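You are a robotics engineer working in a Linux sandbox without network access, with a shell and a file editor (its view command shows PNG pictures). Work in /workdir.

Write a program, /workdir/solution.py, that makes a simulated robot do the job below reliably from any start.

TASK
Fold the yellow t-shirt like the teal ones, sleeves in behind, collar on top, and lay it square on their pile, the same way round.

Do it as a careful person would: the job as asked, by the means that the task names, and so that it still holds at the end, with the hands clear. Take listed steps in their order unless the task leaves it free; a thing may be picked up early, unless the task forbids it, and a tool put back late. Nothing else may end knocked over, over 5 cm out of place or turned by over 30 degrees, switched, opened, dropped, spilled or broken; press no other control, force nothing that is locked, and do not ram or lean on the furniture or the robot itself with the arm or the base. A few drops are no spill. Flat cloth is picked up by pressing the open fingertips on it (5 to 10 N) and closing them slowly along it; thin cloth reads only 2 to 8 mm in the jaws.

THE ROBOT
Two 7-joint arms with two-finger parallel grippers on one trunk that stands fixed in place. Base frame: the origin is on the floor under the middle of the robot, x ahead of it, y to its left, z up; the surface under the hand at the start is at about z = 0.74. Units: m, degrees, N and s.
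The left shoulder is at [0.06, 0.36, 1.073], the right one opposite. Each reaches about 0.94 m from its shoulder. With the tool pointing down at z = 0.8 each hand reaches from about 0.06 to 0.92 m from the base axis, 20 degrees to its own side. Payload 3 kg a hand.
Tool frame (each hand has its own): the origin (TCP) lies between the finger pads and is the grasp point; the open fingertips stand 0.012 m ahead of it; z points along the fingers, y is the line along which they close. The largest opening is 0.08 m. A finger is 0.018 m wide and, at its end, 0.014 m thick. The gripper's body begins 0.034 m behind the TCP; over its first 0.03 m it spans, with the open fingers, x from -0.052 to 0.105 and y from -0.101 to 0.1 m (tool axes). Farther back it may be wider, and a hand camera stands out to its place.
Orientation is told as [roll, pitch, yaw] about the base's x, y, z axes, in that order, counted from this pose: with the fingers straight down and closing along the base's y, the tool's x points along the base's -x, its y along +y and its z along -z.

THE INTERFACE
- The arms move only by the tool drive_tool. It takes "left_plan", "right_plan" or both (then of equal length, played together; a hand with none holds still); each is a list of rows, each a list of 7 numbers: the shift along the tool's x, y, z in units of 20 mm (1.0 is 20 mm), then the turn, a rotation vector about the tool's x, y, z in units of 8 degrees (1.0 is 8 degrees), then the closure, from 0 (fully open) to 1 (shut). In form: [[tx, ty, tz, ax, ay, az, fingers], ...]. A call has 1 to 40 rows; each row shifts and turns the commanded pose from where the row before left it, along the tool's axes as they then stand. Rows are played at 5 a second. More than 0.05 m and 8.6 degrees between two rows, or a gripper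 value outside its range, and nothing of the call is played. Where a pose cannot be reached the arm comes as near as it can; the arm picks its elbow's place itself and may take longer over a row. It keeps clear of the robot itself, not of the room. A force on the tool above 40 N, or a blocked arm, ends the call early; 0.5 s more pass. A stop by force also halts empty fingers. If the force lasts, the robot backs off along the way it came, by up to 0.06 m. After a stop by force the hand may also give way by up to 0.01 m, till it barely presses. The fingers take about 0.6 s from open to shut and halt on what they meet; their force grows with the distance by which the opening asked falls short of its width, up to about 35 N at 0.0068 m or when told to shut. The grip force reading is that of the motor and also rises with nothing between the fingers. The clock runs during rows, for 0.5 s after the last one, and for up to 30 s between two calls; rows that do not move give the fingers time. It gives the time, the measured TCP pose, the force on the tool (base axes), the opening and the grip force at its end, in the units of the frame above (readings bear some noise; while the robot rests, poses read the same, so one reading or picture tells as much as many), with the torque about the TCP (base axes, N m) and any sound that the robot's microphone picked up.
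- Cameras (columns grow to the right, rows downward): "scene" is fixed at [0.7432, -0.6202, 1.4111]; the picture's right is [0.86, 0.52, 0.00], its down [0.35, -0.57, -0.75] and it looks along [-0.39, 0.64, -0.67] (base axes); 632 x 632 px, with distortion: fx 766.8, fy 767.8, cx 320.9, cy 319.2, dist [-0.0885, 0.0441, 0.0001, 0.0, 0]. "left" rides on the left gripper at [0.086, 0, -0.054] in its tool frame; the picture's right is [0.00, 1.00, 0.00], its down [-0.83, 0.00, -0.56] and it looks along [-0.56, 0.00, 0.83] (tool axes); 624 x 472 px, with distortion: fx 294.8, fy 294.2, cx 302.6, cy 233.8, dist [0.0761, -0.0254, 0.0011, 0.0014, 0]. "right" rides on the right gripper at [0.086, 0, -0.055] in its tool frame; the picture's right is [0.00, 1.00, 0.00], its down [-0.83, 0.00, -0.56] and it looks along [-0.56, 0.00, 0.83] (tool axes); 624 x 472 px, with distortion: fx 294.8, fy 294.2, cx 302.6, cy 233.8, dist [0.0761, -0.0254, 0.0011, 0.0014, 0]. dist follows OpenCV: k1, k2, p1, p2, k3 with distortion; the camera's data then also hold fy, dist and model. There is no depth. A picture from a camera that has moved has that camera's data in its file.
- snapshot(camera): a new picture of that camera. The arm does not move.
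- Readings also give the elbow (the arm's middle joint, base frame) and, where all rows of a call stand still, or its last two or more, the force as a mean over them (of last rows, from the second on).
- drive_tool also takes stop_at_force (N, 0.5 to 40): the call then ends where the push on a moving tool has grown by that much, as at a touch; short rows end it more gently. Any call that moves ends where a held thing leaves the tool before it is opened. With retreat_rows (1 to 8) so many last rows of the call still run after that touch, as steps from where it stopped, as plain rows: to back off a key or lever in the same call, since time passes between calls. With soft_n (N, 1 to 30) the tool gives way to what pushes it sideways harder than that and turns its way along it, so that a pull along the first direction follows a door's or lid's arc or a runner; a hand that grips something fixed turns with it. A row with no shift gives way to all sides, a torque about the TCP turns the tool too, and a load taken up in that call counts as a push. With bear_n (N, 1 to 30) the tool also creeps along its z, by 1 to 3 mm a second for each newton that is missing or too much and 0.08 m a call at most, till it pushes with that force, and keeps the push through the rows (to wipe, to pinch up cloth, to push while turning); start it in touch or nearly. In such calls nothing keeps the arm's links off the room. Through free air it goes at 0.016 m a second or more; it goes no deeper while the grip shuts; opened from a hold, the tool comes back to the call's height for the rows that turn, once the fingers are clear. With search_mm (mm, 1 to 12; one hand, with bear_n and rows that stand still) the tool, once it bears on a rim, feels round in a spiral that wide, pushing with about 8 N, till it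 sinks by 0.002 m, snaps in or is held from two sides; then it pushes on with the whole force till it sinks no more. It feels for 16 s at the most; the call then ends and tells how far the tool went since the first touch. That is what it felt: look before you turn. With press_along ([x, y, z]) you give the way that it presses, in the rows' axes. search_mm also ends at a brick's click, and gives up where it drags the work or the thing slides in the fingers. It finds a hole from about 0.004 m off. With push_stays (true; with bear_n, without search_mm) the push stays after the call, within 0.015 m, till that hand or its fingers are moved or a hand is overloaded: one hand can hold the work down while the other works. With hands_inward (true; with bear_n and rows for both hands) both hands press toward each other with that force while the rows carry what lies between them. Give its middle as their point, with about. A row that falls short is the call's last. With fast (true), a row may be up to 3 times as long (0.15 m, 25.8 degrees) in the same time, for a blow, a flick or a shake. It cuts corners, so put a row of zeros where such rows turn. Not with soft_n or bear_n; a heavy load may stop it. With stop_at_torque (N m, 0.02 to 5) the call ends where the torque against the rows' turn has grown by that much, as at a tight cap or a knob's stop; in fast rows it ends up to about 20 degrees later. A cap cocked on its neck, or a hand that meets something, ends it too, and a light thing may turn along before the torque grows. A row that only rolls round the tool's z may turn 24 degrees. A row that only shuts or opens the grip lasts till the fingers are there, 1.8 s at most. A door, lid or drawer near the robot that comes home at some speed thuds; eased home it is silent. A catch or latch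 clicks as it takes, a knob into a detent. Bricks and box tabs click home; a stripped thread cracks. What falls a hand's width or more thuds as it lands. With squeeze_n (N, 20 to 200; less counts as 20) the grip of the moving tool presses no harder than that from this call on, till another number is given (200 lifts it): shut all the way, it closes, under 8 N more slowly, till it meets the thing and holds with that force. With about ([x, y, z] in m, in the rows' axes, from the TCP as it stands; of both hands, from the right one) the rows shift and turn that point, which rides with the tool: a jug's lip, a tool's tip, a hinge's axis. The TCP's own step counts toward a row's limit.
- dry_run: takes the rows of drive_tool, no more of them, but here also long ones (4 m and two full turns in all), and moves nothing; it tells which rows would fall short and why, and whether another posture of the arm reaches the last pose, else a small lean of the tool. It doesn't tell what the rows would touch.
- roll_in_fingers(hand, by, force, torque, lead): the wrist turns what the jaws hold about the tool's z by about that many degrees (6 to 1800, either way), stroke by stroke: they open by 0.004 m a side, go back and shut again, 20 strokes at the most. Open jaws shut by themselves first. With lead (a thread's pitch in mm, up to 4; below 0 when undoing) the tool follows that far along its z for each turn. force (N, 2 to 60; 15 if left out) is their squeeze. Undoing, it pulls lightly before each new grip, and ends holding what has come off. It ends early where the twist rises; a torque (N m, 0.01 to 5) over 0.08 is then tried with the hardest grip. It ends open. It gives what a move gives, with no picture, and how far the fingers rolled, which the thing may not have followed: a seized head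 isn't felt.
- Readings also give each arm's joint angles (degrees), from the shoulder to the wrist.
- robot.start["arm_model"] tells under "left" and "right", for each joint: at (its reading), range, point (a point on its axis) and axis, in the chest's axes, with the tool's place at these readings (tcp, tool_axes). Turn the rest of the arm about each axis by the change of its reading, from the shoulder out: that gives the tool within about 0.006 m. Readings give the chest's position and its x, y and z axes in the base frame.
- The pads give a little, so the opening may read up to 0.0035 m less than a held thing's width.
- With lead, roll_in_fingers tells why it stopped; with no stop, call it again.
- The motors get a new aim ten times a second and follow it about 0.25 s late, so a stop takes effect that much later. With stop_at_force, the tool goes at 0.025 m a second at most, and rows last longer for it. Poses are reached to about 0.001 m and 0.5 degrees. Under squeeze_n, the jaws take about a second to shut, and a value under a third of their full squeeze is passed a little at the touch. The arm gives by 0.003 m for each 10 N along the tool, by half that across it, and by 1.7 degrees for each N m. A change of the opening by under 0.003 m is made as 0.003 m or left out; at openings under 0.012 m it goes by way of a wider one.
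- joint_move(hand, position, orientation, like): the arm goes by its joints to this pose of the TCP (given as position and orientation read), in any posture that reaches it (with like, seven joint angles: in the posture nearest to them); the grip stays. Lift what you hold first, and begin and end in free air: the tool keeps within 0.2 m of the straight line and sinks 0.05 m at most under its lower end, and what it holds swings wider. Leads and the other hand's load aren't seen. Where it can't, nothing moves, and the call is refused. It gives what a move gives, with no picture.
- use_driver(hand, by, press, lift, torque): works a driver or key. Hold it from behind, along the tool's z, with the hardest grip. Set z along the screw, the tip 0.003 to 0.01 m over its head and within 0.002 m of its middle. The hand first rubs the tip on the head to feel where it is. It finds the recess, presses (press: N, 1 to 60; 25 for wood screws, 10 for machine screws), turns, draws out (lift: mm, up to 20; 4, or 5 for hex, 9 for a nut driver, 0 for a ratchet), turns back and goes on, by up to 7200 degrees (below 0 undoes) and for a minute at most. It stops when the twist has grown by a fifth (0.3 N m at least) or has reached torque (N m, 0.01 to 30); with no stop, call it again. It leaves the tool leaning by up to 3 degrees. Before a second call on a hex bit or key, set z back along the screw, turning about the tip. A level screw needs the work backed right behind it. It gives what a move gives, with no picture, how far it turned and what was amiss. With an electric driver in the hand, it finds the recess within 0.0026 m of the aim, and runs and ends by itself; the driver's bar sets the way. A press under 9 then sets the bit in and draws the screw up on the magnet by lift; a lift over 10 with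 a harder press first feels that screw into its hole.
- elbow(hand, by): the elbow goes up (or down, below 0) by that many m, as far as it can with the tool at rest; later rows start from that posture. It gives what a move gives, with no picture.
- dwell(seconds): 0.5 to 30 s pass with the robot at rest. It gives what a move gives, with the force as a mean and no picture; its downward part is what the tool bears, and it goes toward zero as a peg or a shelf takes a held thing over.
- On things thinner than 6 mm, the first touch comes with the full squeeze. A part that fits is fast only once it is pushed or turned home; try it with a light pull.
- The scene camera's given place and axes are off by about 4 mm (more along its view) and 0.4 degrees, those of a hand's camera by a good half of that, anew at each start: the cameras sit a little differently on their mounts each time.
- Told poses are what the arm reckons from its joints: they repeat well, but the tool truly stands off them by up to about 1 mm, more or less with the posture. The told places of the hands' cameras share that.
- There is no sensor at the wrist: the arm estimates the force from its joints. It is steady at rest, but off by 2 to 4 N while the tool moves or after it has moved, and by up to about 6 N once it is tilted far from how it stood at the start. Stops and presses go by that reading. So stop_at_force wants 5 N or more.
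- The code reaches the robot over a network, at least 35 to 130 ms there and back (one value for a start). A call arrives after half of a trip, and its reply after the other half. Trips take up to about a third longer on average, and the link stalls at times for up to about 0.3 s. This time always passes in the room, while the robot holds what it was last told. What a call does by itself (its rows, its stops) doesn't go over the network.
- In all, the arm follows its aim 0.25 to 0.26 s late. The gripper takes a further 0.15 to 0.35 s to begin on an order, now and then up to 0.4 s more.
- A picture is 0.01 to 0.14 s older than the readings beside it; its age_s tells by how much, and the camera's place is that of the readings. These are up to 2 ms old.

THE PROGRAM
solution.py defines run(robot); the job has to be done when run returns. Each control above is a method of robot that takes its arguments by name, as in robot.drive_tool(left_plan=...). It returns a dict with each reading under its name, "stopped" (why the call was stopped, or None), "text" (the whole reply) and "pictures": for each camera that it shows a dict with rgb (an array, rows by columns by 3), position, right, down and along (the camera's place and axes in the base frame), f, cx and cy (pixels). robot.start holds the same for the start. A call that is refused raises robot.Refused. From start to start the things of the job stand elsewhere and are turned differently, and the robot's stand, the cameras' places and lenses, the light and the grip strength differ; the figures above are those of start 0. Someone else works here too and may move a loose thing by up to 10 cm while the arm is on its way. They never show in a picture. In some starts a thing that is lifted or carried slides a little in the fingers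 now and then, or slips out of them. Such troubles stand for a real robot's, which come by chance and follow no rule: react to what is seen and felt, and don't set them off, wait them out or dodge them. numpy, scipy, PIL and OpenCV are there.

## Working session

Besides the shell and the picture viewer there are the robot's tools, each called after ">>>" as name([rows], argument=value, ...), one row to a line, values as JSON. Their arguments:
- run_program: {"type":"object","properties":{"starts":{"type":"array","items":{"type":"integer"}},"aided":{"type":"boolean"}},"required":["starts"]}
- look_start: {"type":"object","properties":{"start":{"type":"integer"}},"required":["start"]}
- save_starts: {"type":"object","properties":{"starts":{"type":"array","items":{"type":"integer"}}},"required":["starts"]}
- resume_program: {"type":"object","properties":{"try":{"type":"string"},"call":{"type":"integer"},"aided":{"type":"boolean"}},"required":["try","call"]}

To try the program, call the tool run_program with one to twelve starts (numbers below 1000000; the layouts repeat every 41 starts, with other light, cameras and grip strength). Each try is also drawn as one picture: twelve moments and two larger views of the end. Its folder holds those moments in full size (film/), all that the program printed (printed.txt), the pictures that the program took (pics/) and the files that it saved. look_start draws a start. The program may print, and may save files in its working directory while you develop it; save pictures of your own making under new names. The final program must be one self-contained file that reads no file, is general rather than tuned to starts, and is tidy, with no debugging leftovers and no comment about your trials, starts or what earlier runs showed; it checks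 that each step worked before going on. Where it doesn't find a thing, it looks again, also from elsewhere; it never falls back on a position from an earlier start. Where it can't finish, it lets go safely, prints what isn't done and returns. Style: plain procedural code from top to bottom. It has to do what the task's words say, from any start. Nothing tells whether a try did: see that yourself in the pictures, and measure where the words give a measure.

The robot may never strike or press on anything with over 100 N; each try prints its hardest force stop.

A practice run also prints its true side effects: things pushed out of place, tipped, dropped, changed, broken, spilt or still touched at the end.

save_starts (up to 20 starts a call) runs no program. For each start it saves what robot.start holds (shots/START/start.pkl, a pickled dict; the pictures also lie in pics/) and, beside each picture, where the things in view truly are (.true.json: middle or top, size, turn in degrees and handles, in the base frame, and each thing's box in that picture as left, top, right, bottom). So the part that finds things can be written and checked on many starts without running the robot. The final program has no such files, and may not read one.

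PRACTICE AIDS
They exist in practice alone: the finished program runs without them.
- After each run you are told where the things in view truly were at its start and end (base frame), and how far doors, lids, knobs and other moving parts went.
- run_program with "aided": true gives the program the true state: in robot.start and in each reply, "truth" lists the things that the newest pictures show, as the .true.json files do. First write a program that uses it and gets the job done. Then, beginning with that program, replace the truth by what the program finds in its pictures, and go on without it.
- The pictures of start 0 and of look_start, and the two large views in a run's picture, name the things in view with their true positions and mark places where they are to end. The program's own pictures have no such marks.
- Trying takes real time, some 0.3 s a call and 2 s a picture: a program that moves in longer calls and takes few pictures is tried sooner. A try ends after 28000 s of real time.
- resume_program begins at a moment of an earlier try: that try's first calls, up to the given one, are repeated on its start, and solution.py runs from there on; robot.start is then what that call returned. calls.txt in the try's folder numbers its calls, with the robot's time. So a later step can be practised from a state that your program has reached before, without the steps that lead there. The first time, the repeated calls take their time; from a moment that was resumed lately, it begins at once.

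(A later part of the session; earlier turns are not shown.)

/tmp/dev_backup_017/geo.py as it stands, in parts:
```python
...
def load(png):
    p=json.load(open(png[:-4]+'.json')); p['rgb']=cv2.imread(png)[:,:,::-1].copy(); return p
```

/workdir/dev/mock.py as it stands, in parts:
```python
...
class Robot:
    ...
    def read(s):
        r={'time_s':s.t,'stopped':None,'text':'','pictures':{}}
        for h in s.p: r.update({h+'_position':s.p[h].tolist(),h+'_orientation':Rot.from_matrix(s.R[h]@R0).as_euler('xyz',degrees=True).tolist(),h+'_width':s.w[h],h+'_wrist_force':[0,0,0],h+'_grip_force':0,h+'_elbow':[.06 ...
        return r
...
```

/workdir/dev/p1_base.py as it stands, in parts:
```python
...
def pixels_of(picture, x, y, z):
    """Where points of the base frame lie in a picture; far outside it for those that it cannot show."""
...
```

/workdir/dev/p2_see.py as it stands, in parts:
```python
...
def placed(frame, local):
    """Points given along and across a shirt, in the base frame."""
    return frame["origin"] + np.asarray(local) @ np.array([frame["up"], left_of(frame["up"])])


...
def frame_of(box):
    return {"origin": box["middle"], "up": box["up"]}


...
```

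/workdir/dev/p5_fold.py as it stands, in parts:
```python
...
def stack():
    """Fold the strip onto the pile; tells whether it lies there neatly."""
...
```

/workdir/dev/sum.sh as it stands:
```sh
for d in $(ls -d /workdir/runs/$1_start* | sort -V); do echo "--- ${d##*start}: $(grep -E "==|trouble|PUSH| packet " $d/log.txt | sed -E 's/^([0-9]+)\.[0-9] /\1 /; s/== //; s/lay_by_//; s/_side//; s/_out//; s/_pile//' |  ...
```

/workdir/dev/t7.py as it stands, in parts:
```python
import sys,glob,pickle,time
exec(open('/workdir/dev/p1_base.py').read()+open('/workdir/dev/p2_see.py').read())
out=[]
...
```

>>> run_program(starts=[1,12,27,39,30,6,7,15,17,26,31,5], aided=true)

```text
start 1: the program ran to its end; ended at 256 s after 186 calls; force stops 0; side effects: none; picture: runs/022_start1/film.png
truly, at the start (base frame, m): yellow t-shirt middle [0.674, 0.009, 0.766], its own corners (two of the hem, then the upper outer ends) [[0.691, 0.002, 0.741], [0.661, 0.061, 0.741], [0.642, 0.099, 0.745], [0.735, -0.068, 0.741]], the middle of its top edge [0.682, 0.124, 0.741], 24% lying open; folded t-shirt middle [0.685, -0.34, 0.771], turned -89.0 degrees; folded t-shirt middle [0.695, -0.337, 0.75], turned -92.0 degrees
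truly, at the end (base frame, m): yellow t-shirt middle [0.666, -0.334, 0.798], its own corners (two of the hem, then the upper outer ends) [[0.724, -0.253, 0.787], [0.687, -0.433, 0.793], [0.727, -0.336, 0.787], [0.709, -0.322, 0.787]], the middle of its top edge [0.791, -0.31, 0.783], 31% lying open
The t-shirt lies folded on the pile.

start 12: the program ran to its end; ended at 321 s after 187 calls; force stops 0; side effects: child tee is still touched; picture: runs/022_start12/film.png
truly, at the start (base frame, m): yellow t-shirt middle [0.746, -0.176, 0.766], its own corners (two of the hem, then the upper outer ends) [[0.765, -0.18, 0.741], [0.723, -0.127, 0.741], [0.697, -0.094, 0.745], [0.822, -0.24, 0.741]], the middle of its top edge [0.731, -0.062, 0.741], 24% lying open; folded t-shirt middle [0.672, -0.52, 0.771], turned -72.0 degrees; folded t-shirt middle [0.681, -0.509, 0.75], turned -75.0 degrees
truly, at the end (base frame, m): yellow t-shirt middle [0.588, -0.087, 0.756], its own corners (two of the hem, then the upper outer ends) [[0.532, -0.231, 0.742], [0.584, -0.307, 0.742], [0.525, -0.008, 0.75], [0.519, 0.107, 0.748]], the middle of its top edge [0.616, 0.023, 0.741], 44% lying open
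LIMIT

start 27: the program ran to its end; ended at 321 s after 195 calls; force stops 0; side effects: none; picture: runs/022_start27/film.png
truly, at the start (base frame, m): yellow t-shirt middle [0.677, -0.015, 0.766], its own corners (two of the hem, then the upper outer ends) [[0.692, -0.027, 0.741], [0.675, 0.038, 0.741], [0.663, 0.079, 0.745], [0.721, -0.104, 0.741]], the middle of its top edge [0.707, 0.096, 0.741], 24% lying open; folded t-shirt middle [0.724, -0.351, 0.771], turned -111.0 degrees; folded t-shirt middle [0.734, -0.348, 0.75], turned -113.0 degrees
truly, at the end (base frame, m): yellow t-shirt middle [0.619, 0.05, 0.748], its own corners (two of the hem, then the upper outer ends) [[0.731, 0.015, 0.761], [0.508, -0.197, 0.746], [0.812, -0.058, 0.742], [0.495, 0.284, 0.757]], the middle of its top edge [0.702, 0.175, 0.742], 58% lying open
LIMIT

start 39: the program ran to its end; ended at 282 s after 182 calls; force stops 0; side effects: none; picture: runs/022_start39/film.png
truly, at the start (base frame, m): yellow t-shirt middle [0.709, -0.059, 0.766], its own corners (two of the hem, then the upper outer ends) [[0.725, -0.069, 0.741], [0.703, -0.006, 0.741], [0.69, 0.034, 0.745], [0.758, -0.145, 0.741]], the middle of its top edge [0.733, 0.053, 0.741], 24% lying open; folded t-shirt middle [0.798, -0.442, 0.771], turned -78.0 degrees; folded t-shirt middle [0.809, -0.43, 0.75], turned -80.0 degrees
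truly, at the end (base frame, m): yellow t-shirt middle [0.797, -0.438, 0.795], its own corners (two of the hem, then the upper outer ends) [[0.861, -0.364, 0.789], [0.876, -0.471, 0.788], [0.864, -0.421, 0.785], [0.823, -0.404, 0.798]], the middle of its top edge [0.909, -0.405, 0.782], 30% lying open
The t-shirt lies folded on the pile.

start 30: the program ran to its end; ended at 322 s after 216 calls; force stops 0; side effects: child tee is still touched; picture: runs/022_start30/film.png
truly, at the start (base frame, m): yellow t-shirt middle [0.713, -0.059, 0.766], its own corners (two of the hem, then the upper outer ends) [[0.732, -0.064, 0.741], [0.691, -0.01, 0.741], [0.665, 0.023, 0.745], [0.788, -0.124, 0.741]], the middle of its top edge [0.699, 0.055, 0.741], 24% lying open; folded t-shirt middle [0.651, -0.306, 0.771], turned -75.0 degrees; folded t-shirt middle [0.661, -0.294, 0.75], turned -78.0 degrees
truly, at the end (base frame, m): yellow t-shirt middle [0.579, 0.099, 0.75], its own corners (two of the hem, then the upper outer ends) [[0.736, 0.279, 0.742], [0.789, -0.018, 0.749], [0.509, -0.167, 0.763], [0.503, 0.318, 0.76]], the middle of its top edge [0.586, 0.074, 0.767], 64% lying open; folded t-shirt middle [0.651, -0.306, 0.771], turned -75.0 degrees
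LIMIT

start 6: the program ran to its end; ended at 321 s after 214 calls; force stops 0; side effects: none; picture: runs/022_start6/film.png
truly, at the start (base frame, m): yellow t-shirt middle [0.65, -0.036, 0.766], its own corners (two of the hem, then the upper outer ends) [[0.668, -0.04, 0.741], [0.626, 0.012, 0.741], [0.599, 0.045, 0.745], [0.725, -0.099, 0.741]], the middle of its top edge [0.633, 0.078, 0.741], 24% lying open; folded t-shirt middle [0.536, -0.435, 0.771], turned -68.0 degrees; folded t-shirt middle [0.544, -0.427, 0.75], turned -70.0 degrees
truly, at the end (base frame, m): yellow t-shirt middle [0.603, 0.019, 0.748], its own corners (two of the hem, then the upper outer ends) [[0.379, 0.071, 0.742], [0.38, 0.009, 0.742], [0.731, 0.058, 0.75], [0.699, 0.022, 0.758]], the middle of its top edge [0.796, 0.008, 0.742], 49% lying open; folded t-shirt middle [0.536, -0.435, 0.771], turned -68.0 degrees; folded t-shirt middle [0.544, -0.427, 0.75], turned -70.0 degrees
LIMIT

start 7: the program ran to its end; ended at 324 s after 181 calls; force stops 0; side effects: child tee is still touched; picture: runs/022_start7/film.png
truly, at the start (base frame, m): yellow t-shirt middle [0.652, -0.051, 0.766], its own corners (two of the hem, then the upper outer ends) [[0.667, -0.064, 0.741], [0.654, 0.002, 0.741], [0.646, 0.043, 0.745], [0.69, -0.143, 0.741]], the middle of its top edge [0.691, 0.057, 0.741], 24% lying open; folded t-shirt middle [0.663, -0.52, 0.771], turned -61.0 degrees; folded t-shirt middle [0.669, -0.516, 0.75], turned -63.0 degrees
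truly, at the end (base frame, m): yellow t-shirt middle [0.481, -0.044, 0.758], its own corners (two of the hem, then the upper outer ends) [[0.488, -0.151, 0.741], [0.481, -0.31, 0.807], [0.448, 0.016, 0.749], [0.398, 0.175, 0.748]], the middle of its top edge [0.594, 0.052, 0.742], 45% lying open; folded t-shirt middle [0.669, -0.516, 0.75], turned -63.0 degrees; folded t-shirt middle [0.663, -0.52, 0.771], turned -61.0 degrees
LIMIT

start 15: the program ran to its end; ended at 321 s after 200 calls; force stops 1, the hardest at 40 N; side effects: none; picture: runs/022_start15/film.png
truly, at the start (base frame, m): yellow t-shirt middle [0.643, -0.044, 0.766], its own corners (two of the hem, then the upper outer ends) [[0.657, -0.057, 0.741], [0.646, 0.009, 0.741], [0.639, 0.051, 0.745], [0.678, -0.137, 0.741]], the middle of its top edge [0.685, 0.063, 0.741], 24% lying open; folded t-shirt middle [0.623, -0.485, 0.771], turned -57.0 degrees; folded t-shirt middle [0.628, -0.48, 0.75], turned -60.0 degrees
truly, at the end (base frame, m): yellow t-shirt middle [0.668, -0.01, 0.746], its own corners (two of the hem, then the upper outer ends) [[0.451, 0.036, 0.742], [0.438, -0.135, 0.75], [0.743, -0.177, 0.743], [0.79, -0.029, 0.741]], the middle of its top edge [0.861, 0.023, 0.742], 68% lying open
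LIMIT

start 17: the program ran to its end; ended at 322 s after 202 calls; force stops 0; side effects: child tee is still touched; picture: runs/022_start17/film.png
truly, at the start (base frame, m): yellow t-shirt middle [0.589, -0.127, 0.766], its own corners (two of the hem, then the upper outer ends) [[0.608, -0.125, 0.741], [0.553, -0.087, 0.741], [0.519, -0.063, 0.745], [0.68, -0.167, 0.741]], the middle of its top edge [0.542, -0.022, 0.741], 24% lying open; folded t-shirt middle [0.652, -0.575, 0.771], turned -73.0 degrees; folded t-shirt middle [0.662, -0.564, 0.75], turned -76.0 degrees
truly, at the end (base frame, m): yellow t-shirt middle [0.437, -0.005, 1.003], its own corners (two of the hem, then the upper outer ends) [[0.476, 0.111, 0.784], [0.393, -0.15, 0.799], [0.461, -0.162, 1.085], [0.498, 0.104, 1.045]], the middle of its top edge [0.498, -0.001, 1.104], 18% lying open
LIMIT

start 26: the program ran to its end; ended at 322 s after 220 calls; force stops 0; side effects: none; picture: runs/022_start26/film.png
truly, at the start (base frame, m): yellow t-shirt middle [0.574, -0.169, 0.766], its own corners (two of the hem, then the upper outer ends) [[0.593, -0.173, 0.741], [0.551, -0.12, 0.741], [0.525, -0.088, 0.745], [0.65, -0.233, 0.741]], the middle of its top edge [0.559, -0.055, 0.741], 24% lying open; folded t-shirt middle [0.439, -0.517, 0.771], turned -56.0 degrees; folded t-shirt middle [0.444, -0.512, 0.75], turned -59.0 degrees
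truly, at the end (base frame, m): yellow t-shirt middle [0.43, -0.524, 0.796], its own corners (two of the hem, then the upper outer ends) [[0.484, -0.453, 0.798], [0.5, -0.512, 0.795], [0.452, -0.452, 0.804], [0.45, -0.502, 0.809]], the middle of its top edge [0.517, -0.447, 0.783], 28% lying open; folded t-shirt middle [0.436, -0.52, 0.771], turned -52.0 degrees; folded t-shirt middle [0.44, -0.523, 0.75], turned -53.0 degrees
The t-shirt lies folded on the pile.

start 31: the program ran to its end; ended at 287 s after 189 calls; force stops 1, the hardest at 40 N; side effects: none; picture: runs/022_start31/film.png
truly, at the start (base frame, m): yellow t-shirt middle [0.617, -0.054, 0.766], its own corners (two of the hem, then the upper outer ends) [[0.632, -0.067, 0.741], [0.619, -0.001, 0.741], [0.611, 0.04, 0.745], [0.655, -0.146, 0.741]], the middle of its top edge [0.656, 0.054, 0.741], 24% lying open; folded t-shirt middle [0.688, -0.358, 0.771], turned -121.0 degrees; folded t-shirt middle [0.696, -0.355, 0.75], turned -124.0 degrees
truly, at the end (base frame, m): yellow t-shirt middle [0.69, -0.358, 0.795], its own corners (two of the hem, then the upper outer ends) [[0.798, -0.321, 0.783], [0.73, -0.451, 0.79], [0.776, -0.348, 0.79], [0.716, -0.401, 0.795]], the middle of its top edge [0.789, -0.407, 0.782], 29% lying open
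The t-shirt lies folded on the pile.

start 5: the program ran to its end; ended at 316 s after 189 calls; force stops 0; side effects: none; picture: runs/022_start5/film.png
truly, at the start (base frame, m): yellow t-shirt middle [0.516, -0.199, 0.766], its own corners (two of the hem, then the upper outer ends) [[0.531, -0.211, 0.741], [0.514, -0.146, 0.741], [0.503, -0.105, 0.745], [0.558, -0.288, 0.741]], the middle of its top edge [0.547, -0.089, 0.741], 24% lying open; folded t-shirt middle [0.452, -0.627, 0.771], turned -92.0 degrees; folded t-shirt middle [0.462, -0.626, 0.75], turned -94.0 degrees
truly, at the end (base frame, m): yellow t-shirt middle [0.458, -0.628, 0.797], its own corners (two of the hem, then the upper outer ends) [[0.542, -0.581, 0.791], [0.53, -0.672, 0.788], [0.518, -0.61, 0.793], [0.5, -0.603, 0.812]], the middle of its top edge [0.573, -0.63, 0.782], 28% lying open; folded t-shirt middle [0.457, -0.625, 0.771], turned -90.0 degrees; folded t-shirt middle [0.468, -0.63, 0.75], turned -91.0 degrees
The t-shirt lies folded on the pile.
```

```bash
cd /workdir && sh dev/sum.sh 022
```

```text
--- 1: 7 open;53 open;94 shoulders;115 tuck;141 tuck;168 push;180 push;195 fold_onto;222 packet [0.083 0.509 0.5   0.36  0.25  0.   ] {'middle': array([ 0.629, -0.26;222 push;236 push;249 packet [0.106 0.357 0.478 0.355 0.34  0.   ] {'middle': array([ 0.676, -0.33;
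--- 5: 9 open;64 open;117 open;170 shoulders;191 tuck;212 tuck;245 push;263 fold_onto;295 packet [0.409 0.096 0.597 0.436 0.168 0.   ] {'middle': array([ 0.463, -0.43;295 push;312 packet [0.411 0.06  0.622 0.3   0.132 0.   ] {'middle': array([ 0.469, -0.63;
--- 6: 8 open;14 trouble left hand would fall short: row 1, 2, 3, 4, 5, 6, 7, 8, 9, 10, 11, 12;14 set_down;17 trouble left hand would fall short: row 2, 3, 4, 5, 6, 7, 8, 9, 10, 11 (row 2;22 open;27 trouble left hand would fall short: row 1, 2, 3, 4, 5, 6, 7, 8, 9, 10, 11, 12;27 set_down;29 trouble left hand would fall short: row 2, 3, 4, 5, 6, 7, 8, 9, 10, 11 (row 2;35 open;41 trouble left hand would fall short: row 1, 2, 3, 4, 5, 6, 7, 8, 9, 10, 11, 12;41 set_down;44 trouble left hand would fall short: row 2, 3, 4, 5, 6, 7, 8, 9, 10, 11 (row 2;50 open;95 open;146 open;193 open;246 shoulders;266 tuck;289 tuck;314 push;
--- 7: 7 open;59 open;112 open;166 open;209 shoulders;231 tuck;254 tuck;273 trouble the left hand has not got the cloth;273 set_down;282 open;
--- 12: 7 open;59 open;117 open;170 open;221 shoulders;242 tuck;269 tuck;291 open;
--- 15: 9 open;57 open;103 open;154 shoulders;176 tuck;207 tuck;211 trouble the right hand fell short;211 set_down;217 tuck;220 trouble stopped in row 7 (left hand): the force on the tool passed its limit;220 set_down;222 trouble stopped in row 1 (right hand): the arm was blocked (arm near the oth;223 trouble stopped in row 2 (left hand): the arm was blocked (arm near the othe;226 tuck;230 trouble the right hand fell short;230 set_down;235 open;283 shoulders;303 tuck;
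--- 17: 6 open;61 open;109 shoulders;132 tuck;154 tuck;178 open;221 shoulders;240 tuck;263 open;312 shoulders;
--- 26: 10 open;55 open;105 open;156 shoulders;180 tuck;206 tuck;231 push;244 push;262 fold_onto;287 packet [0.3   0.327 0.225 0.616 0.288 0.   ] {'middle': array([ 0.415, -0.37;287 push;303 push;317 packet [0.22  0.331 0.261 0.352 0.279 0.   ] {'middle': array([ 0.435, -0.51;
--- 27: 9 open;57 open;107 open;157 open;217 open;269 open;317 open;320 trouble the cloth lies out of the left hand's reach;320 set_down;
--- 30: 7 open;56 open;104 shoulders;125 tuck;151 tuck;151 trouble the cloth lies out of the right hand's reach;151 set_down;157 tuck;175 trouble stopped in row 1 (left hand): the arm was blocked (arm near the othe;175 set_down;185 open;198 trouble the right hand has not got the cloth;198 set_down;203 open;247 shoulders;247 trouble the cloth lies out of the right hand's reach;247 set_down;252 shoulders;252 trouble the cloth lies out of the right hand's reach;252 set_down;257 shoulders;257 trouble the cloth lies out of the right hand's reach;257 set_down;261 open;272 trouble the right hand has not got the cloth;272 set_down;277 open;
--- 31: 9 open;62 open;72 trouble the right hand has not got the cloth;72 set_down;77 open;131 shoulders;152 tuck;178 tuck;204 push;221 fold_onto;251 packet [0.45  0.136 0.396 0.384 0.005 0.   ] {'middle': array([ 0.521, -0.26;251 push;263 trouble stopped in row 11 (right hand): the force on the tool passed its lim;263 set_down;269 push;283 packet [0.407 0.147 0.369 0.349 0.109 0.   ] {'middle': array([ 0.696, -0.35;
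--- 39: 9 open;57 open;60 trouble the cloth lies out of the right hand's reach;60 set_down;65 open;68 trouble the cloth lies out of the right hand's reach;68 set_down;74 open;128 shoulders;149 tuck;173 tuck;173 trouble the cloth lies out of the right hand's reach;173 set_down;178 tuck;207 push;226 fold_onto;255 packet [0.5   0.501 0.819 0.573 0.071 0.   ] {'middle': array([ 0.74 , -0.17;255 push;272 packet [0.509 0.472 0.778 0.398 0.042 0.   ] {'middle': array([ 0.802, -0.44;
```

```bash
cd /workdir && cat dev/stages.py dev/pick.py dev/mont.py dev/lines.py; python3 dev/stages.py 022 1,5,6,7,12,15 0:10 0.004 10; cp dev/o.png dev/o2.png; python3 dev/stages.py 022 17,26,27,30,31,39 0:10 0.004 10
```

```text
import sys,glob,os,pickle
exec(open('/workdir/dev/p1_base.py').read())
# usage: stages.py run [starts] [looks a:b] [scale]
run=sys.argv[1]; ds=sorted(glob.glob(f'/workdir/runs/{run}_start*'),key=lambda s:int(s.split('start')[-1].split('_')[0]))
if len(sys.argv)>2 and sys.argv[2]!='all': ds=[d for d in ds if d.split('start')[-1].split('_')[0] in sys.argv[2].split(',')]
sl=slice(*[int(x) if x else None for x in (sys.argv[3] if len(sys.argv)>3 else ':').split(':')])
res=float(sys.argv[4]) if len(sys.argv)>4 else 0.003
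cols=int(sys.argv[5]) if len(sys.argv)>5 else 10
tiles=[]
for d in ds:
    for f in sorted(glob.glob(d+'/l[0-9]*.pkl'))[sl]:
        pics,T,rm,did=pickle.load(open(f,'rb'))
        X,Y=np.meshgrid(rm['near']+np.arange(0.56,-0.02,-res),rm['middle']+np.arange(0.32,-0.26,-res),indexing='ij')
        im=cv2.remap(pics[0]['rgb'],*pixels_of(pics[0],X,Y,.746),cv2.INTER_CUBIC)
        if T:
            for p,c in zip(T['own_corners']+[T['neck']],[(255,0,0)]*2+[(0,0,255)]*2+[(0,160,0)]): cv2.circle(im,(int((Y[0,0]-p[1])/res),int((X[0,0]-p[0])/res)),2,c,-1)
        cv2.putText(im,d.split('start')[-1]+' '+f[-6:-4]+' '+did,(3,12),0,.42,(255,255,255)); tiles.append(im)
while len(tiles)%cols: tiles.append(tiles[0]*0)
cv2.imwrite('/workdir/dev/o.png',np.vstack([np.hstack(tiles[i:i+cols]) for i in range(0,len(tiles),cols)])[:,:,::-1])
import sys,pickle
exec(open('/workdir/dev/p1_base.py').read())
# usage: pick.py res cols run:start:look ...
res=float(sys.argv[1]); cols=int(sys.argv[2]); tiles=[]
for a in sys.argv[3:]:
    r,s,l=a.split(':')
    pics,T,rm,did=pickle.load(open('/workdir/runs/%03d_start%s/l%02d.pkl'%(int(r),s,int(l)),'rb'))
    X,Y=np.meshgrid(rm['front']+np.arange(0.47,-0.06,-res),rm['middle']+np.arange(0.28,-0.28,-res),indexing='ij')
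    p=min(pics,key=lambda p:(p['rgb'][...,0]>250).mean())
    im=cv2.remap(p['rgb'],*pixels_of(p,X,Y,.746),cv2.INTER_CUBIC)
    if T:
        for p,c in zip(T['own_corners']+[T['neck']],[(255,0,0)]*2+[(0,0,255)]*2+[(0,160,0)]): cv2.circle(im,(int((Y[0,0]-p[1])/res),int((X[0,0]-p[0])/res)),2,c,-1)
    cv2.putText(im,a+' '+did,(3,12),0,.42,(255,255,255)); tiles.append(im)
while len(tiles)%cols: tiles.append(tiles[0]*0)
cv2.imwrite('/workdir/dev/o.png',np.vstack([np.hstack(tiles[i:i+cols]) for i in range(0,len(tiles),cols)])[:,:,::-1])
import sys,cv2,numpy as np,os
out=sys.argv[1]; cols=int(sys.argv[2]); h=int(sys.argv[3]); fs=sys.argv[4:]
ims=[]
for f in fs:
    im=cv2.imread(f); im=cv2.resize(im,(int(im.shape[1]*h/im.shape[0]),h),interpolation=cv2.INTER_AREA if h<im.shape[0] else cv2.INTER_CUBIC)
    cv2.putText(im,os.path.basename(f)[:-4],(4,14),0,.45,(255,255,255),1); ims.append(im)
w=max(i.shape[1] for i in ims)
ims=[np.pad(i,((0,0),(0,w-i.shape[1]),(0,0))) for i in ims]
while len(ims)%cols: ims.append(np.zeros_like(ims[0]))
cv2.imwrite(out,np.vstack([np.hstack(ims[i:i+cols]) for i in range(0,len(ims),cols)]))
import sys,glob,pickle
exec(open('/workdir/dev/p1_base.py').read())
run=sys.argv[1]; n=sys.argv[2]; tiles=[]; res=0.0012
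for d in sorted(glob.glob(f'/workdir/runs/{run}_start*'),key=lambda s:int(s.split('start')[-1])):
  for f in glob.glob(d+f'/line{n}.pkl'):
    pics,T,rm,held=pickle.load(open(f,'rb'))
    line=patch([read_colours(pics[0])],'shirt',.748); end=max(tips_of(line),key=lambda t:np.linalg.norm(t['at']-held))['at']
    c=end+0.09*unit(held-end)
    X,Y=np.meshgrid(c[0]+np.arange(0.12,-0.12,-res),c[1]+np.arange(0.14,-0.14,-res),indexing='ij')
    im=cv2.remap(pics[0]['rgb'],*pixels_of(pics[0],X,Y,.748),cv2.INTER_CUBIC)
    T=[t for t in T or [] if t['name'][0]=='y']
    px=lambda p:(int((Y[0,0]-p[1])/res),int((X[0,0]-p[0])/res))
    if T:
        for p,c in zip(T[0]['own_corners'],[(255,0,0),(255,0,255),(0,0,255),(0,255,255)]): cv2.circle(im,px(p),3,c,-1)
    cv2.circle(im,px(end),4,(255,255,255),1)
    cv2.putText(im,d.split('start')[-1]+f[-7:-4],(3,12),0,.42,(255,255,255)); tiles.append(im)
cols=6
while len(tiles)%cols: tiles.append(tiles[0]*0)
cv2.imwrite('/workdir/dev/o.png',np.vstack([np.hstack(tiles[i:i+cols]) for i in range(0,len(tiles),cols)])[:,:,::-1])
```

View /workdir/dev/o2.png

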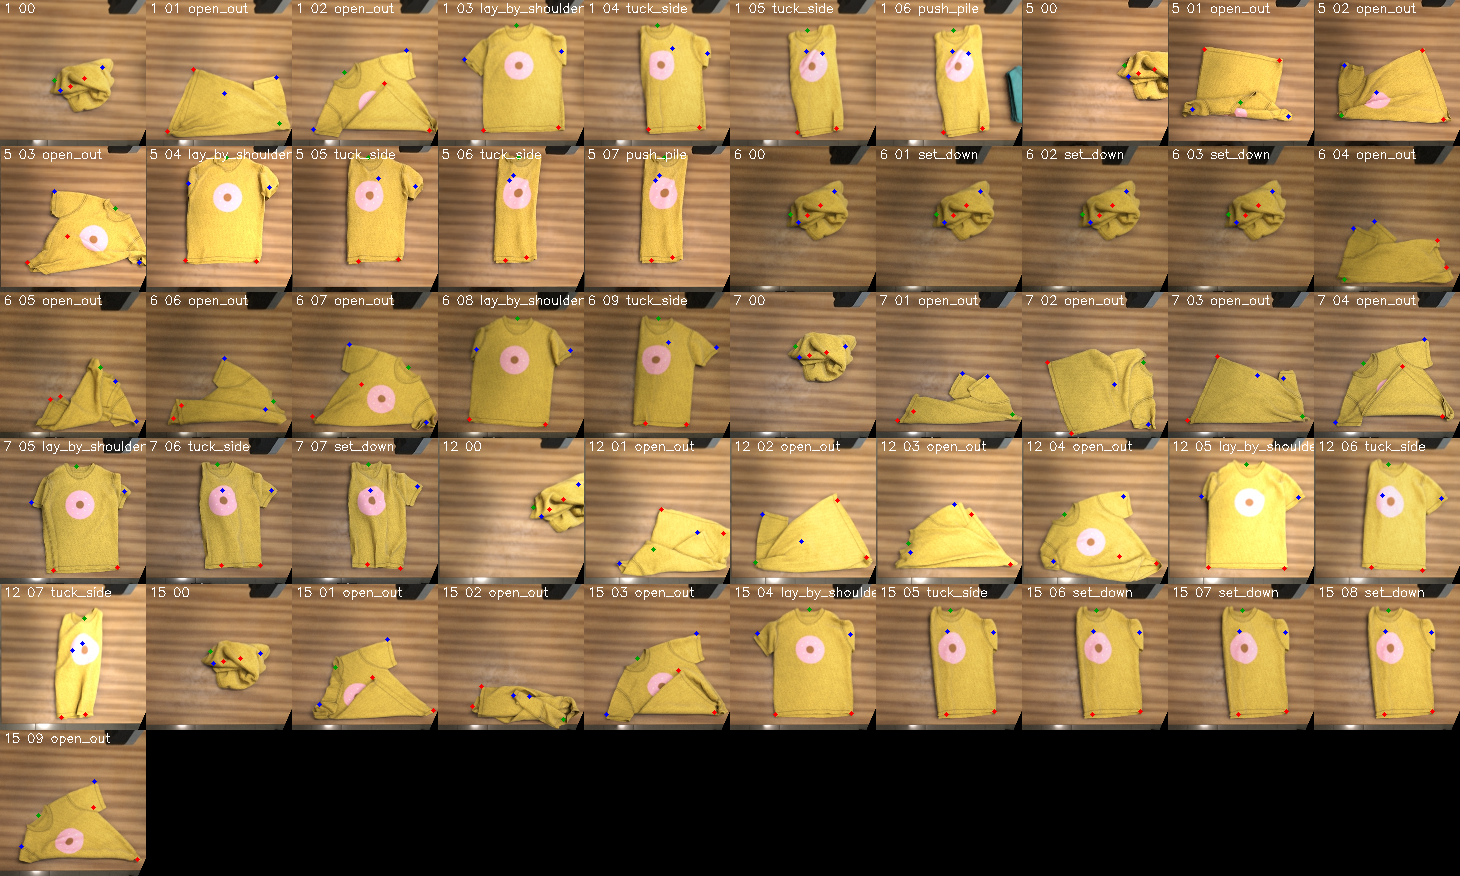

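View /workdir/dev/o.png

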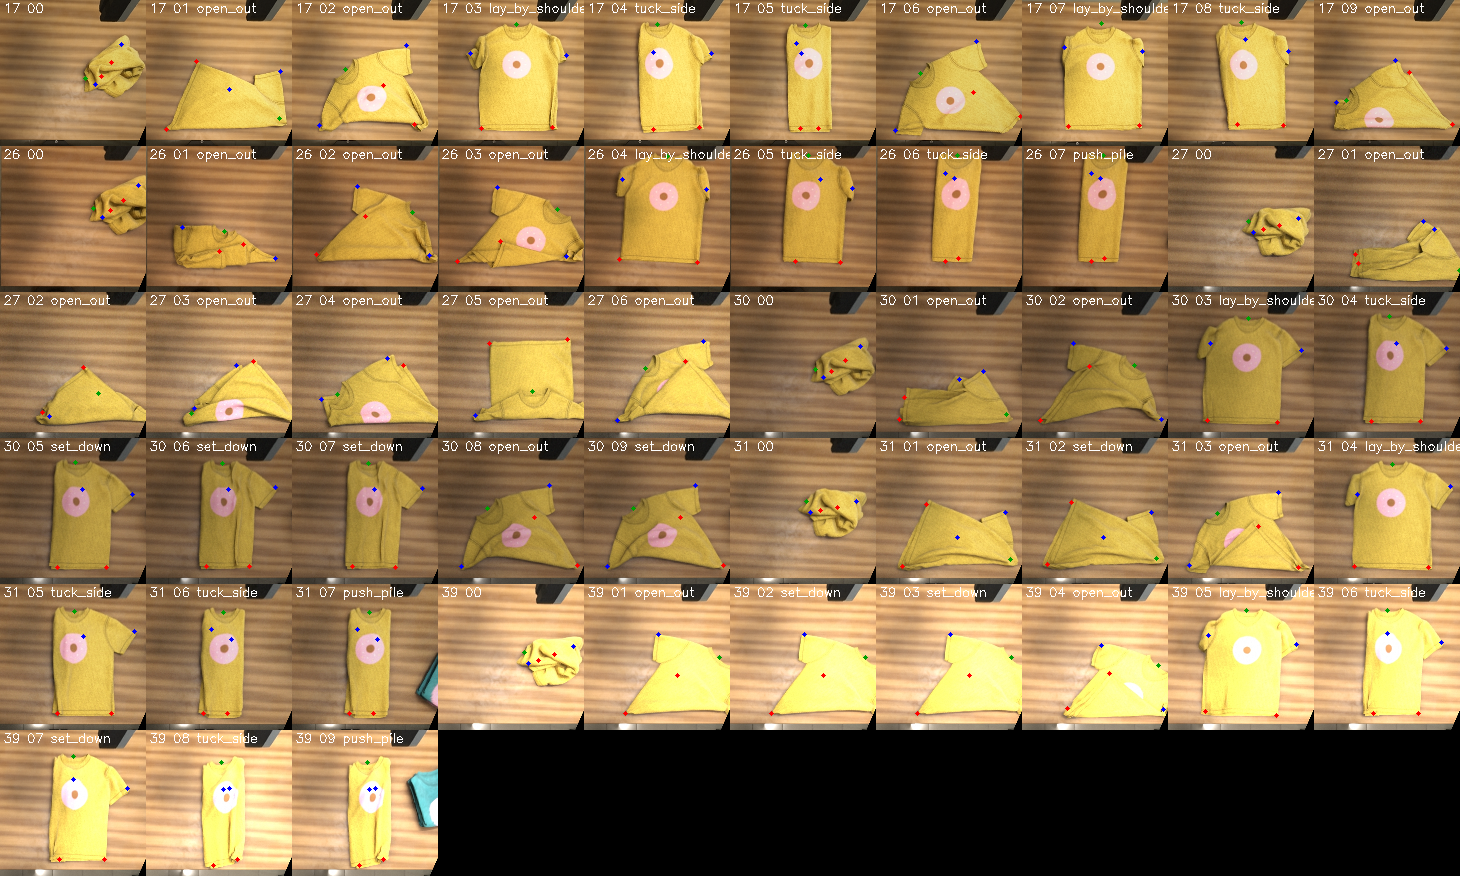

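```bash
cd /workdir && cat > dev/packs.py <<'EOF'
import sys,glob,pickle
exec(open('/workdir/dev/p1_base.py').read()); exec(open('/workdir/dev/p2_see.py').read())
tiles=[]; res=float(sys.argv[2]) if len(sys.argv)>2 else 0.0012; cols=int(sys.argv[3]) if len(sys.argv)>3 else 6
for d in sorted(glob.glob(f'/workdir/runs/{sys.argv[1]}_start*'),key=lambda s:int(s.split('start')[-1].split('_')[0])):
  fs=sorted(glob.glob(d+'/packet*.pkl'))
  for f in (fs if len(sys.argv)>4 else fs[-1:]):
    pics,T,rm,pile=pickle.load(open(f,'rb'))
    A,B=np.meshgrid(np.arange(0.16,-0.16,-res),np.arange(0.14,-0.14,-res),indexing='ij'); P=placed(frame_of(pile),np.stack([A,B],-1))
    im=cv2.remap(pics[0]['rgb'],*pixels_of(pics[0],P[...,0],P[...,1],.795),cv2.INTER_CUBIC)
    y=[t for t in T or [] if t['name'][0]=='y']
    cv2.putText(im,d.split('start')[-1]+f[-7:-4]+(' %.3f'%y[0]['top_z'] if y else ''),(3,12),0,.42,(255,255,255)); tiles.append(im)
while len(tiles)%cols: tiles.append(tiles[0]*0)
cv2.imwrite('/workdir/dev/o.png',np.vstack([np.hstack(tiles[i:i+cols]) for i in range(0,len(tiles),cols)])[:,:,::-1])
EOF
python3 dev/packs.py 022 0.001 5; for s in 1 12 17 39 26 5 31; do echo "-- $s"; grep -E "^[0-9.]* (strip|flat)|== tuck" runs/022_start$s/log.txt | awk '/== tuck/{p=1} p' | cut -c1-100; done
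```

```text
-- 1
115.8 == tuck_side
141.7 strip [0.165 2.315 2.134 4.099] 0.2294
141.7 flat 1 [0.28  0.243 0.115 0.358 0.713] [0.262 0.002]
141.7 == tuck_side
166.6 strip [0.245 0.315 0.507 0.189] 0.173
195.9 strip [0.223 0.286 0.527 0.186] 0.1727
-- 12
242.4 == tuck_side
269.7 strip [0.036 1.658 2.338 5.663] 0.2458
269.7 flat 1 [0.755 0.371 0.44  0.133 0.17 ] [ 0.263 -0.007]
269.7 == tuck_side
291.7 strip [0.064 0.898 0.811 1.024] 0.1657
291.7 flat 1 [ 1.544  1.299  3.82  17.12   5.959] [ 0.289 -0.061]
291.7 flat 0 [ 5.971  7.066  0.911 10.492  0.   ] [0.277 0.01 ]
-- 17
132.0 == tuck_side
154.6 strip [0.262 2.211 2.156 4.914] 0.2432
154.6 flat 1 [0.425 0.25  0.315 0.412 0.297] [0.262 0.005]
154.6 == tuck_side
240.9 strip [0.233 0.37  4.53  4.625] 0.3089
240.9 flat 1 [0.824 0.671 0.107 0.551 3.924] [0.264 0.001]
240.9 flat 0 [0.669 0.769 0.264 0.64  0.   ] [0.266 0.002]
240.9 == tuck_side
-- 39
149.2 == tuck_side
173.0 strip [0.174 1.434 1.881 5.4  ] 0.2292
173.0 flat 1 [0.653 0.426 0.653 0.344 0.517] [ 0.264 -0.01 ]
173.0 == tuck_side
178.5 strip [0.181 1.459 1.931 5.497] 0.229
178.5 flat 1 [0.668 0.363 0.587 0.359 0.663] [ 0.264 -0.009]
178.5 == tuck_side
204.3 strip [0.291 0.31  0.243 0.749] 0.1654
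226.1 strip [0.275 0.319 0.216 0.743] 0.1656
-- 26
180.1 == tuck_side
206.2 strip [0.171 2.128 2.142 3.683] 0.2372
206.2 flat 1 [0.472 0.501 0.3   0.329 0.295] [0.257 0.001]
206.2 == tuck_side
228.5 strip [0.093 0.213 0.163 0.599] 0.1687
262.5 strip [0.082 0.211 0.128 0.597] 0.167
-- 5
191.6 == tuck_side
212.2 strip [0.166 1.615 1.938 5.489] 0.2288
212.2 flat 1 [0.216 0.241 0.399 0.442 0.824] [ 0.259 -0.006]
212.2 == tuck_side
241.8 strip [0.057 0.323 0.194 0.341] 0.1623
263.3 strip [0.001 0.406 0.172 0.315] 0.1618
-- 31
152.9 == tuck_side
178.1 strip [0.119 2.227 2.357 7.239] 0.2411
178.1 flat 1 [0.405 0.261 0.307 0.226 0.281] [0.264 0.005]
178.1 == tuck_side
200.9 strip [0.262 0.19  0.244 0.133] 0.1664
221.4 strip [0.251 0.198 0.267 0.137] 0.1664
```

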